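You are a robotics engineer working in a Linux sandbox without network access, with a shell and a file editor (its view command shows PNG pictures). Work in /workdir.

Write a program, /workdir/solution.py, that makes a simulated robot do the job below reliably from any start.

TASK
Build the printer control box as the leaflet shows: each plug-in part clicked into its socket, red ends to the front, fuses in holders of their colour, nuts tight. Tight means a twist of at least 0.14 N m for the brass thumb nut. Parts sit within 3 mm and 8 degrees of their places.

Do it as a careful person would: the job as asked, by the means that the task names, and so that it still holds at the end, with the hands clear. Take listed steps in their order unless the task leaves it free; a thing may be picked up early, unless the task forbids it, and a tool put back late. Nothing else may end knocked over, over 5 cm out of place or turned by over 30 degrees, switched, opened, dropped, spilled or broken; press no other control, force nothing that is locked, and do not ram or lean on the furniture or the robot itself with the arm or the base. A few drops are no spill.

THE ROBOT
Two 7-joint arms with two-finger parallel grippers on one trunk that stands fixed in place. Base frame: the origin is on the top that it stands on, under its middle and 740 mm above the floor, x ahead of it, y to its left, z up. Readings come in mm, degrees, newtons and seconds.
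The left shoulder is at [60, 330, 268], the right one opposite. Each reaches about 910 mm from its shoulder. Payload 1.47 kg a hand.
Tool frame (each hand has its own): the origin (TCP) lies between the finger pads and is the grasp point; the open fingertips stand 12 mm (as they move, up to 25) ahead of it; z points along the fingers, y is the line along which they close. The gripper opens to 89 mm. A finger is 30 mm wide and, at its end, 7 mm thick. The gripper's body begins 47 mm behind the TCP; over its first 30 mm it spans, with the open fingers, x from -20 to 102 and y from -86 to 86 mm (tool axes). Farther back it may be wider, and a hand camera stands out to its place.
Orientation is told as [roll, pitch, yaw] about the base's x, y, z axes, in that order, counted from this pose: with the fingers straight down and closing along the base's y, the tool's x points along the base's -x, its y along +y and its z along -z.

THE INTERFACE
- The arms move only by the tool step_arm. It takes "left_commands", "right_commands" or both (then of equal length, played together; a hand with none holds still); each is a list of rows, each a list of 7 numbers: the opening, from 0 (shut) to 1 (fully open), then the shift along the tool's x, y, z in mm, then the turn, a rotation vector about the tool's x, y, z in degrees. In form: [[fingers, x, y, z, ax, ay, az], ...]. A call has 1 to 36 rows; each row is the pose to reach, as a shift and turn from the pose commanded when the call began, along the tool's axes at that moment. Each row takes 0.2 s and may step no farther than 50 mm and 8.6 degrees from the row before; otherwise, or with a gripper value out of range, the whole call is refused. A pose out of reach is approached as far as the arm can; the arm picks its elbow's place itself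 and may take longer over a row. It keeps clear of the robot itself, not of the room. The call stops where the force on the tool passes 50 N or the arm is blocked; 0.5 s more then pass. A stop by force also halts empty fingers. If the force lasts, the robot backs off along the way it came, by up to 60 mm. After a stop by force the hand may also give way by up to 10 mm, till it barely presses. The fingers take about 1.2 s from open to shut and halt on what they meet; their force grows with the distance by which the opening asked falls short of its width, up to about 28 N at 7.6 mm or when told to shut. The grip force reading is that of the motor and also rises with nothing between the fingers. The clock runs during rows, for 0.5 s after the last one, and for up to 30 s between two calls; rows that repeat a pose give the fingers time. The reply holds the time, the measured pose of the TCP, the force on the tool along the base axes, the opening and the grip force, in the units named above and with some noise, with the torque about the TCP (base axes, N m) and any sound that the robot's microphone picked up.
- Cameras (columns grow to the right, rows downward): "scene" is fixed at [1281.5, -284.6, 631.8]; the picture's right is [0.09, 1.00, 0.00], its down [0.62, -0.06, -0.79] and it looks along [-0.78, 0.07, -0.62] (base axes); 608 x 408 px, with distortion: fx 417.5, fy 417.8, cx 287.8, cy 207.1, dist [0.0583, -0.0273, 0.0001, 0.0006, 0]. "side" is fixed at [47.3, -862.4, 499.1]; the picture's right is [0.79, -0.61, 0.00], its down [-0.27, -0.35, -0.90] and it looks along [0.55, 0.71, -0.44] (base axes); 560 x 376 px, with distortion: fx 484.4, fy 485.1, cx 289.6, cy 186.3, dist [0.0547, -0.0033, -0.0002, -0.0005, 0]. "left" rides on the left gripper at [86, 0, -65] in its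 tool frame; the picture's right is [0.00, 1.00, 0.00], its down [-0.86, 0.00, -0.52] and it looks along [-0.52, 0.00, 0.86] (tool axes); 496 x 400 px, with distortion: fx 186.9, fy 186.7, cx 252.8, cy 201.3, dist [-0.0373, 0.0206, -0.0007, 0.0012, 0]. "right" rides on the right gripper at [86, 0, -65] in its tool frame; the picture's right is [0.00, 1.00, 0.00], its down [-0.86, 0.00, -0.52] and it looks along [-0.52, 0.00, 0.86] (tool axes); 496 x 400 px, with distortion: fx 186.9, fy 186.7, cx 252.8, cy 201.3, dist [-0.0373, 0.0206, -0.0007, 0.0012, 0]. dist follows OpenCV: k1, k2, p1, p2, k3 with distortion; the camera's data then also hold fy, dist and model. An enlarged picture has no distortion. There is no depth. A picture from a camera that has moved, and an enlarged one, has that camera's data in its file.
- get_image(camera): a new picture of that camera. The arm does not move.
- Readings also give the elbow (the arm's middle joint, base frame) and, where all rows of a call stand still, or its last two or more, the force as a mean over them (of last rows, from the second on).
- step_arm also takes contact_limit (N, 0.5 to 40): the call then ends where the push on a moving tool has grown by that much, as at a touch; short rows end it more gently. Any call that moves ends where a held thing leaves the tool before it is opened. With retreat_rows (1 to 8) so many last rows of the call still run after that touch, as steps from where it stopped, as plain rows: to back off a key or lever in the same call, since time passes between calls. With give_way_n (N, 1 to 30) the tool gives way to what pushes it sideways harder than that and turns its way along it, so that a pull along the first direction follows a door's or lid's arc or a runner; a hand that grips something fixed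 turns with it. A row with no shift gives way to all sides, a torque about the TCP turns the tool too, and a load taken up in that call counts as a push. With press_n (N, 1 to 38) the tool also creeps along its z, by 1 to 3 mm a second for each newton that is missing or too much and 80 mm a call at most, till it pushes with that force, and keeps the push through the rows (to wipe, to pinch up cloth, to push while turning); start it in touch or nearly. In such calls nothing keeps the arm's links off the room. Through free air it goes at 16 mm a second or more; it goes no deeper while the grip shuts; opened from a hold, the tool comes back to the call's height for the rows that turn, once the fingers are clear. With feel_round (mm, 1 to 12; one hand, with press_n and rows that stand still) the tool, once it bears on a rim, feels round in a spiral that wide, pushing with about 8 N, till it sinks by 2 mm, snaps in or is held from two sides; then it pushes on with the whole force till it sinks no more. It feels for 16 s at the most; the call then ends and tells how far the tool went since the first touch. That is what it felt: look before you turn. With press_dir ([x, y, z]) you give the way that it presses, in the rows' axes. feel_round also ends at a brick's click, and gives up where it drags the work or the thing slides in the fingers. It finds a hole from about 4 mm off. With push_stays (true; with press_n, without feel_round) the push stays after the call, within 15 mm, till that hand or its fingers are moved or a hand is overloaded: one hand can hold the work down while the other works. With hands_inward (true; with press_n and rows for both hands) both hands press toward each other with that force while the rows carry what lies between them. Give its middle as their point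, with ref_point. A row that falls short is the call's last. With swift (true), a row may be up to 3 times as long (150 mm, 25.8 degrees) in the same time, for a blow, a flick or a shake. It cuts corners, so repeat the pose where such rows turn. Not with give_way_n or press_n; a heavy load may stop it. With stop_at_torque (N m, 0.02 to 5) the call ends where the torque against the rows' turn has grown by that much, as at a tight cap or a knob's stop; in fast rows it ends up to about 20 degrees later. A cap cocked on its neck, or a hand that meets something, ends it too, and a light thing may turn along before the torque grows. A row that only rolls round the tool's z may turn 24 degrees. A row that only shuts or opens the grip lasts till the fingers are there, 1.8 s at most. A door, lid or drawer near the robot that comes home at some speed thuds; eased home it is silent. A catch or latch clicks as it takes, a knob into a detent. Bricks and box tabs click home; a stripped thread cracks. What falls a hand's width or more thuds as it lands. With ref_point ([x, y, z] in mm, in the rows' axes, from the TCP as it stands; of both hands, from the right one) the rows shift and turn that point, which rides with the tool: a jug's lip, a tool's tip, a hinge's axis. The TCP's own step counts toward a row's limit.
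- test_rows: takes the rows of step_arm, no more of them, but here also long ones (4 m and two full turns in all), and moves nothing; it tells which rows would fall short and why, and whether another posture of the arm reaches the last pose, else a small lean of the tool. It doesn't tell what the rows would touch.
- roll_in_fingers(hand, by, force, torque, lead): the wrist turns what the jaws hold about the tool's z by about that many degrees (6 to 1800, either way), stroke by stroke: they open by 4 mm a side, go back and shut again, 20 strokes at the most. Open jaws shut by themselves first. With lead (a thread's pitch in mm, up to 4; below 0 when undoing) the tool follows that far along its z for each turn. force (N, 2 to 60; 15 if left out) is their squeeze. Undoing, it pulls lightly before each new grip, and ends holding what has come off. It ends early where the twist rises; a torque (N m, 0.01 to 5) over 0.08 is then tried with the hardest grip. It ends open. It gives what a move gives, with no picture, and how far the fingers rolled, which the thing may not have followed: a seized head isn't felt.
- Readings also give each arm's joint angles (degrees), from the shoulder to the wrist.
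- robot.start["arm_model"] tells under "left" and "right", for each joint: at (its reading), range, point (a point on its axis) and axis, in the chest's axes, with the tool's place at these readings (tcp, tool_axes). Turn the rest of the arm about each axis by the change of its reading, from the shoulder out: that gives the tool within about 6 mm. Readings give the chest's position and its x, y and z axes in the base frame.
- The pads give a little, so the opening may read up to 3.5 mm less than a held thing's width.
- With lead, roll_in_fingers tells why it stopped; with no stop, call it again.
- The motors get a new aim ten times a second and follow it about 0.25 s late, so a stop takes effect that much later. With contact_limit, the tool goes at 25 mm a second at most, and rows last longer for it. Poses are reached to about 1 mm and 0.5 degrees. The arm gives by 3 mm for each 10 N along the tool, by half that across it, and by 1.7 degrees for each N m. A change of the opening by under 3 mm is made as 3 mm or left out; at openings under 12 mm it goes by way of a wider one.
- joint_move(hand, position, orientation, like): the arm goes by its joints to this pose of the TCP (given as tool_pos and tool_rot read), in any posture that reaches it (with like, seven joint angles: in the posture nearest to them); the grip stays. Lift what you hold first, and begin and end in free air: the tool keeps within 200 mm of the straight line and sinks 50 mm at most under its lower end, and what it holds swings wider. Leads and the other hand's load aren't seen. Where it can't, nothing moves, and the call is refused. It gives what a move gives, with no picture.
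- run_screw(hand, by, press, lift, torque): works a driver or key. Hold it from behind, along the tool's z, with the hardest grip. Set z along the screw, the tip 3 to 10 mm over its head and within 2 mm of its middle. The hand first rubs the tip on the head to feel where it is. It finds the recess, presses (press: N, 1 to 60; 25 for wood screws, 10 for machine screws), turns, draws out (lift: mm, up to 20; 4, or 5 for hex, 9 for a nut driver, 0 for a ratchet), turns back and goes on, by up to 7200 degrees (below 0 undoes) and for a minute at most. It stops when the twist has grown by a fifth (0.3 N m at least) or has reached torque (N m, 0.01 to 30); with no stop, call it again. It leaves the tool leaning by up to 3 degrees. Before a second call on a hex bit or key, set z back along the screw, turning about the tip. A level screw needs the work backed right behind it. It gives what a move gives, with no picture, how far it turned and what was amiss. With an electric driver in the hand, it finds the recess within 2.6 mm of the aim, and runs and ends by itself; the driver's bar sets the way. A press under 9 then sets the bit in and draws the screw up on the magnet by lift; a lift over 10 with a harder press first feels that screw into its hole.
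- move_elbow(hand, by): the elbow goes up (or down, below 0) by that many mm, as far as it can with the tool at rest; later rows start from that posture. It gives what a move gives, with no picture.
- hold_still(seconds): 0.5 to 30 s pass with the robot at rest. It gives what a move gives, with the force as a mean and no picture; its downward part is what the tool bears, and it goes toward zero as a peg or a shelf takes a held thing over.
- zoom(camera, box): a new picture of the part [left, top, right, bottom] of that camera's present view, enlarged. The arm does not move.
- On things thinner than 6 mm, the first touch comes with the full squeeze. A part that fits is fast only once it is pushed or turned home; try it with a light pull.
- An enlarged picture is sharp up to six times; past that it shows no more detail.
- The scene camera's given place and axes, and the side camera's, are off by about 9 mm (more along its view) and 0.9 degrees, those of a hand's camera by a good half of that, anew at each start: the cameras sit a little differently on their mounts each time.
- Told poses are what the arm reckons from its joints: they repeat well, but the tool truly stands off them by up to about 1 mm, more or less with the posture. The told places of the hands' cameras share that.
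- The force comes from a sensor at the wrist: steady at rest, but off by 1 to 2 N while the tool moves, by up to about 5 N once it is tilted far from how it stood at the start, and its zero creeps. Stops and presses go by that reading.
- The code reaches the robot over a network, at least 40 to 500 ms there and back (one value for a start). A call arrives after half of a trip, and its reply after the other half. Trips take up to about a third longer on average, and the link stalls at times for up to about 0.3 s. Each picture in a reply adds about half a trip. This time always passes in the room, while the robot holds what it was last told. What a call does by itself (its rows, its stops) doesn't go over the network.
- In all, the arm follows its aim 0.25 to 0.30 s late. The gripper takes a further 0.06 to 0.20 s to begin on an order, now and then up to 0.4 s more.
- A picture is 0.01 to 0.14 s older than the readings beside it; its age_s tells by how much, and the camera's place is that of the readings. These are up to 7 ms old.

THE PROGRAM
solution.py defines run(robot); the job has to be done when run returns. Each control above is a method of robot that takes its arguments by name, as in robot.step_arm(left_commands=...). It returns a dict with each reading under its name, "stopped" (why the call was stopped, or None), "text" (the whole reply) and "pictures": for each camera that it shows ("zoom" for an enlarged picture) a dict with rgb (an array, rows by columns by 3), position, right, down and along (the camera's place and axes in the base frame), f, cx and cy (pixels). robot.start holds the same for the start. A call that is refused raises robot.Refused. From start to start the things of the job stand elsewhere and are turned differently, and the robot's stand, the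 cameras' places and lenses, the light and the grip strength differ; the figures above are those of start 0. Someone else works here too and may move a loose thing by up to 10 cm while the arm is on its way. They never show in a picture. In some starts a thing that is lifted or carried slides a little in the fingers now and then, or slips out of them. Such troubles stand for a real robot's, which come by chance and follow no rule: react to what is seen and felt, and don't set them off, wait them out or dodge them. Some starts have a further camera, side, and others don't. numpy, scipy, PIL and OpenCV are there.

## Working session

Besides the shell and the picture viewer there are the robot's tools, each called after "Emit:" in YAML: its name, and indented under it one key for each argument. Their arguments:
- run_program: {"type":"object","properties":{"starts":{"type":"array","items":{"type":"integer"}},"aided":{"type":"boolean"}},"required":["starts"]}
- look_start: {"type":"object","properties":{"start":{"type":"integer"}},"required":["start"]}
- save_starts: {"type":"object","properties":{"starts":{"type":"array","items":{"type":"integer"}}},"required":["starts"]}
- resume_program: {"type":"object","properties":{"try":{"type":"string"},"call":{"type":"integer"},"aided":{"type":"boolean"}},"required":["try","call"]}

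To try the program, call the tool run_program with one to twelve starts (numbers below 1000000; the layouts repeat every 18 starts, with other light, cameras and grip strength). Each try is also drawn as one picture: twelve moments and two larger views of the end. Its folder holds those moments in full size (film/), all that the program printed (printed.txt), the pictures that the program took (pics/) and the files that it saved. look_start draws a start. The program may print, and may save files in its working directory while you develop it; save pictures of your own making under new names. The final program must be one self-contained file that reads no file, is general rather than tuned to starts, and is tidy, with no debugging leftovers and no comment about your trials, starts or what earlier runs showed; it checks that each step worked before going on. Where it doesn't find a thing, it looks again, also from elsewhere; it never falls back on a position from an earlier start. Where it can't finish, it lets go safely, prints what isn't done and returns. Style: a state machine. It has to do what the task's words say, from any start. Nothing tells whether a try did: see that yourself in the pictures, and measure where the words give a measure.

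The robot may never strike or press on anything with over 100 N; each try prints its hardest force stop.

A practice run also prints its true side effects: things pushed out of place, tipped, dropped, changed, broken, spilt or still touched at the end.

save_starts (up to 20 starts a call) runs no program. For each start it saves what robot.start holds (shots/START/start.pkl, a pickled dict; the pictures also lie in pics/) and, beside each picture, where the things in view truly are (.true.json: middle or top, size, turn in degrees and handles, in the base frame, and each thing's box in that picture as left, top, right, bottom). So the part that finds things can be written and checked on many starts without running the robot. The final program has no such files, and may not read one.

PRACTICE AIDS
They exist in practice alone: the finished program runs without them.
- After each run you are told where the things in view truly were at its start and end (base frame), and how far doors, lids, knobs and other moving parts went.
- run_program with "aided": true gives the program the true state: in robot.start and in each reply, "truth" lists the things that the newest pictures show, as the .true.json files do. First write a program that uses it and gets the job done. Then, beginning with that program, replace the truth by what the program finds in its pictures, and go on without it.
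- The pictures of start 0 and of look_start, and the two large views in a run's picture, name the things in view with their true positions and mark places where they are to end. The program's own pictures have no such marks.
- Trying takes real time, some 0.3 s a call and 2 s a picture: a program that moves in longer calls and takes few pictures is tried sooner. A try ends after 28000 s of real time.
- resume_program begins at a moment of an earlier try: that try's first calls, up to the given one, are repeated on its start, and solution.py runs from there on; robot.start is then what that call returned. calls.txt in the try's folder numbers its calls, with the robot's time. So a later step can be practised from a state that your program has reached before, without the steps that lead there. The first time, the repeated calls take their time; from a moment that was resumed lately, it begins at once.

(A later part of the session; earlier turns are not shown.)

```bash
cd /workdir && cp /tmp/mock/17/log.txt /tmp/log17_before.txt; cp /tmp/mock/9/log.txt /tmp/log9_before.txt; cat dev/trace.py; cat dev/pics.py; cat dev/py; ls -d */ | head -20; ls runs 2>/dev/null | tail -5
```

```text
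import pickle, time, sys, traceback, re, os
_f=open('log.txt','w'); _pics=open('pics.pkl','wb'); _J=[]; _n=[0,0]
os.makedirs('snap',exist_ok=True)
def print(*a): _f.write(' '.join(map(str,a))+'\n'); _f.flush()
def lean_of(tools): return np.degrees(np.arccos(np.clip(-tools[..., 2, 2], -1, 1)))
def _r(v,n=1): return '('+' '.join(f'{x:.{n}f}' for x in v)+')'
def _K(T):
    b=_J[0].bench; return T if b is None else b.to_kit@T
def _P(T): T=_K(T); return _r(T[:3,3])+f' t{tilt_of(T):.0f} y{heading(T[:3,0]):.0f}'
def _D(A,B): d=inverse(A)@B; return _r(d[:3,3])+_r(turn_vector(d[:3,:3]))
_call=Arm.call
def call(self,control,**a):
    who=[f.name for f in traceback.extract_stack()[:-1] if f.name not in('run','w','play','line','shift','<module>','look')][-2:]
    try: r=_call(self,control,**a)
    except Setback as e: print('   REFUSED',e,self.joints,np.round(a.get('like',0))); raise
    _n[0]+=1
    if _n[0]>1700: raise RuntimeError("call cap")
    extra=[l for l in r['text'].split('\n') if not re.match(r'(left|right)[_ ]|time_s|chest|stops so far',l)]
    if control!='zoom':
        o={k:v for k,v in a.items() if k in('contact_limit','press_n','feel_round','torque','by','lead','give_way_n','stop_at_torque')}
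        print(f'   #{_n[0]} {r["time_s"]:.0f}s','/'.join(who),control[:4],' '.join(f'{k[0]}{v:.3g}' for k,v in o.items()),_r(_K(self.tool)[:3,3]),'F'+_r(self.force),f'w{self.width}',re.sub(r'stopped in row (\d+) \(\w+ hand\): the force on the tool changed by[^|]*',r'TOUCH\1',' | '.join(extra))[:400])
    return r
Arm.call=call
_look=Arm.look
def look(self,*a):
    v=_look(self,*a); who=[f.name for f in traceback.extract_stack()[:-1] if f.name!='w'][-1]; b=_J[0].bench
    pickle.dump(dict(self.readings['pictures']['zoom'],n=_n[1],tag=who,tool=self.tool,width=self.width,C=self.correction,truth=self.readings.get('truth'),K=b and b.kit,
        things=b and [(t.kind.name,t.pose,t is _J[0].thing) for t in b.things],ground=b and b.ground and (b.ground.grey,b.ground.board)),_pics); _pics.flush()
    print(f'   pic {_n[1]} {who}'); _n[1]+=1
    return v
Arm.look=look
def _truth(t):
    tr=[x for x in _J[0].arm.readings.get('truth') or [] if t.kind.name in x['name']]
    if not tr: return ''
    x=min(tr,key=lambda x:np.linalg.norm(x['centre']-t.middle)); return ' err'+_r(_J[0].bench.to_kit[:3,:3]@(t.middle-x['centre']))+f" tt{x.get('tilt',0):.0f}"
def _wrap(cls,name,before,after):
    f=getattr(cls,name)
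    def w(self,*a,**k):
        b=before(self,*a) if before else None; r=f(self,*a,**k); s=after(self,b,r,*a)
        if s: print(' ',name,s)
        return r
    w.__name__=name; setattr(cls,name,w)
_wrap(Hands,'refind',lambda s,t,*a:t.pose,lambda s,b,r,t,*a:f'{r} {t.score:.2f} d{_D(b,t.pose)} {_P(t.pose)}{_truth(t)}')
_wrap(Hands,'study_hold',lambda s,*a:s.grasp,lambda s,b,r,*a:f'{s.held.score:.2f} d(tool){_r(apply(inverse(s.grasp),s.held.kind.shape.middle)-apply(inverse(b),s.held.kind.shape.middle))}{_r(turn_vector((inverse(s.grasp)@b)[:3,:3]))} w{s.arm.width}{_truth(s.held)}')
_wrap(Hands,'refind_host',lambda s,p:p.carrier.pose,lambda s,b,r,p:f'{p.carrier.score:.2f} d{_D(b,p.carrier.pose)} {_P(p.carrier.pose)}{_truth(p.carrier)}')
_wrap(Hands,'insert',lambda *a:_n[0],lambda s,b,r,p:f'{r} calls {_n[0]-b} off{_r((s.arm.tool-p.seat_for(s.held)@s.grasp)[:3,3]@s.arm.tool[:3,:3]*(1,1,-1))}')
_wrap(Job,'plan',None,lambda s,b,r:(m:=s.move) and f'w{m.width:.0f} open{m.opening:.0f} {lean_of(m.start@m.grasp):.0f}/{lean_of(m.target@m.grasp):.0f} c{m.cost:.1f} -> {m.place.name if m.place else _P(m.target)}')
_wrap(Job,'inspect',None,lambda s,b,r,*a:s.thing and f'{s.thing.score:.2f} {_P(s.thing.pose)}{_truth(s.thing)}')
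_wrap(Bench,'discover',lambda s,*a:list(s.things),lambda s,b,r,*a:' '.join(f'{t.kind.name[:3]}{_r(apply(s.to_kit,t.middle)[:2],0)}{t.score:.2f}' for t in s.things if t not in b) or 'nothing')
class _Pk(pickle.Pickler):
    def persistent_id(s,o):
        if isinstance(o,Kind): return ('kind',o.name)
        if o is _J[0].robot: return ('robot',)
        if isinstance(o,type) and globals().get(o.__name__) is o and o.__module__==Job.__module__: return ('cls',o.__name__)
def _chosen(s,b,r):
    with open(f'snap/{_n[0]}.pkl','wb') as f:
        keep=s.arm.readings; s.arm.readings={k:v for k,v in keep.items() if k!='pictures'}; _Pk(f).dump(s); s.arm.readings=keep
    print(f'== {s.place and s.place.name} call {_n[0]} t {s.arm.readings["time_s"]:.0f} cpu {time.process_time():.0f}')
_wrap(Job,'choose',None,_chosen)
_wrap(Job,'set_up',None,lambda s,b,r,k,c:f'{_r(k[:3,3])} y{heading(k[:3,0]):.2f} C{_D(np.eye(4),c)}')
def run(robot):
    job=Job.__new__(Job) if 'SNAP' in globals() else Job(robot)
    if 'SNAP' in globals():
        import io,base64,zlib
        class U(pickle.Unpickler):
            def persistent_load(s,p): return robot if p[0]=='robot' else globals()[p[1]] if p[0]=='cls' else {**KINDS,'box':BOX,'fuse holders':HOLDERS}[p[1]]
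        old=U(io.BytesIO(zlib.decompress(base64.b64decode(SNAP)))).load(); _n[0]=SNAP_CALL
        job.__dict__.update(old.__dict__); job.arm.readings.update(robot.start); job.find_box=job.choose
        fresh=leaflet_places(job.bench.box)
        for a,b in zip(fresh,job.bench.places): a.part=b.part
        job.bench.places=fresh; job.hands=Hands(job.arm,job.bench)
    _J.append(job)
    try: experiment(job) if 'experiment' in globals() else job.run()
    except Exception: print(traceback.format_exc())
    print('END',job.arm.readings['time_s'],'cpu',time.process_time(),'MB',__import__('resource').getrusage(0).ru_maxrss//1000)
from meas import *
import glob
def load(run):
    out=[]; f=open(sorted(glob.glob(f'/workdir/runs/{run}*/pics.pkl'),key=len)[0],'rb')
    while True:
        try: out.append(pickle.load(f))
        except (EOFError,pickle.UnpicklingError): return out
def view(p): return View(p,p['C'],p['tool'],p['width'])
def draw(p,scale=2,gamma=0.8,only=False,raw=False):
    v=view(p); im=None
    ts=[Thing(KINDS[n],T) for n,T,m in p['things'] or [] if m or not only]
    for t in ([] if raw else ts):
        v.screens=Boxes.join([v.hand]+[o.boxes for o in ts if o is not t])
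        if v.shows(v.project(t.middle),-200): im=overlay(t.kind.shape,t.pose,v,scale,gamma=gamma,im=im)
    if im is None: im=cv2.resize((255*(v.rgb/255.)**gamma).astype('uint8'),None,fx=scale,fy=scale,interpolation=cv2.INTER_CUBIC)
    cv2.putText(im,f"{p['n']} {p['tag']}",(5,20),0,0.6,(255,255,0),2)
    return im
def save(ims,cols=2,out='/tmp/o.png'):
    h=max(i.shape[0] for i in ims); w=max(i.shape[1] for i in ims)
    ims=[np.pad(i,((0,h-i.shape[0]),(0,w-i.shape[1]),(0,0))) for i in ims]; ims+= [0*ims[0]]*(-len(ims)%cols)
    cv2.imwrite(out,np.vstack([np.hstack(ims[i:i+cols]) for i in range(0,len(ims),cols)])[...,::-1])
if __name__=='__main__':
    P=load(sys.argv[1]); sc=float(sys.argv[2])
    ims=[draw(P[int(k.rstrip('r'))],sc,raw=k.endswith('r')) for k in sys.argv[4:]]; save(ims,min(int(sys.argv[3]),len(ims)))
#!/bin/bash
cd /workdir/dev; OMP_NUM_THREADS=1 PYTHONPATH=/workdir/dev:$PYTHONPATH python3 "$@"
dev/
pics/
runs/
shots/
src/
start0/
028_start241
028_start251
029_start251
030_start251
031_start251
```

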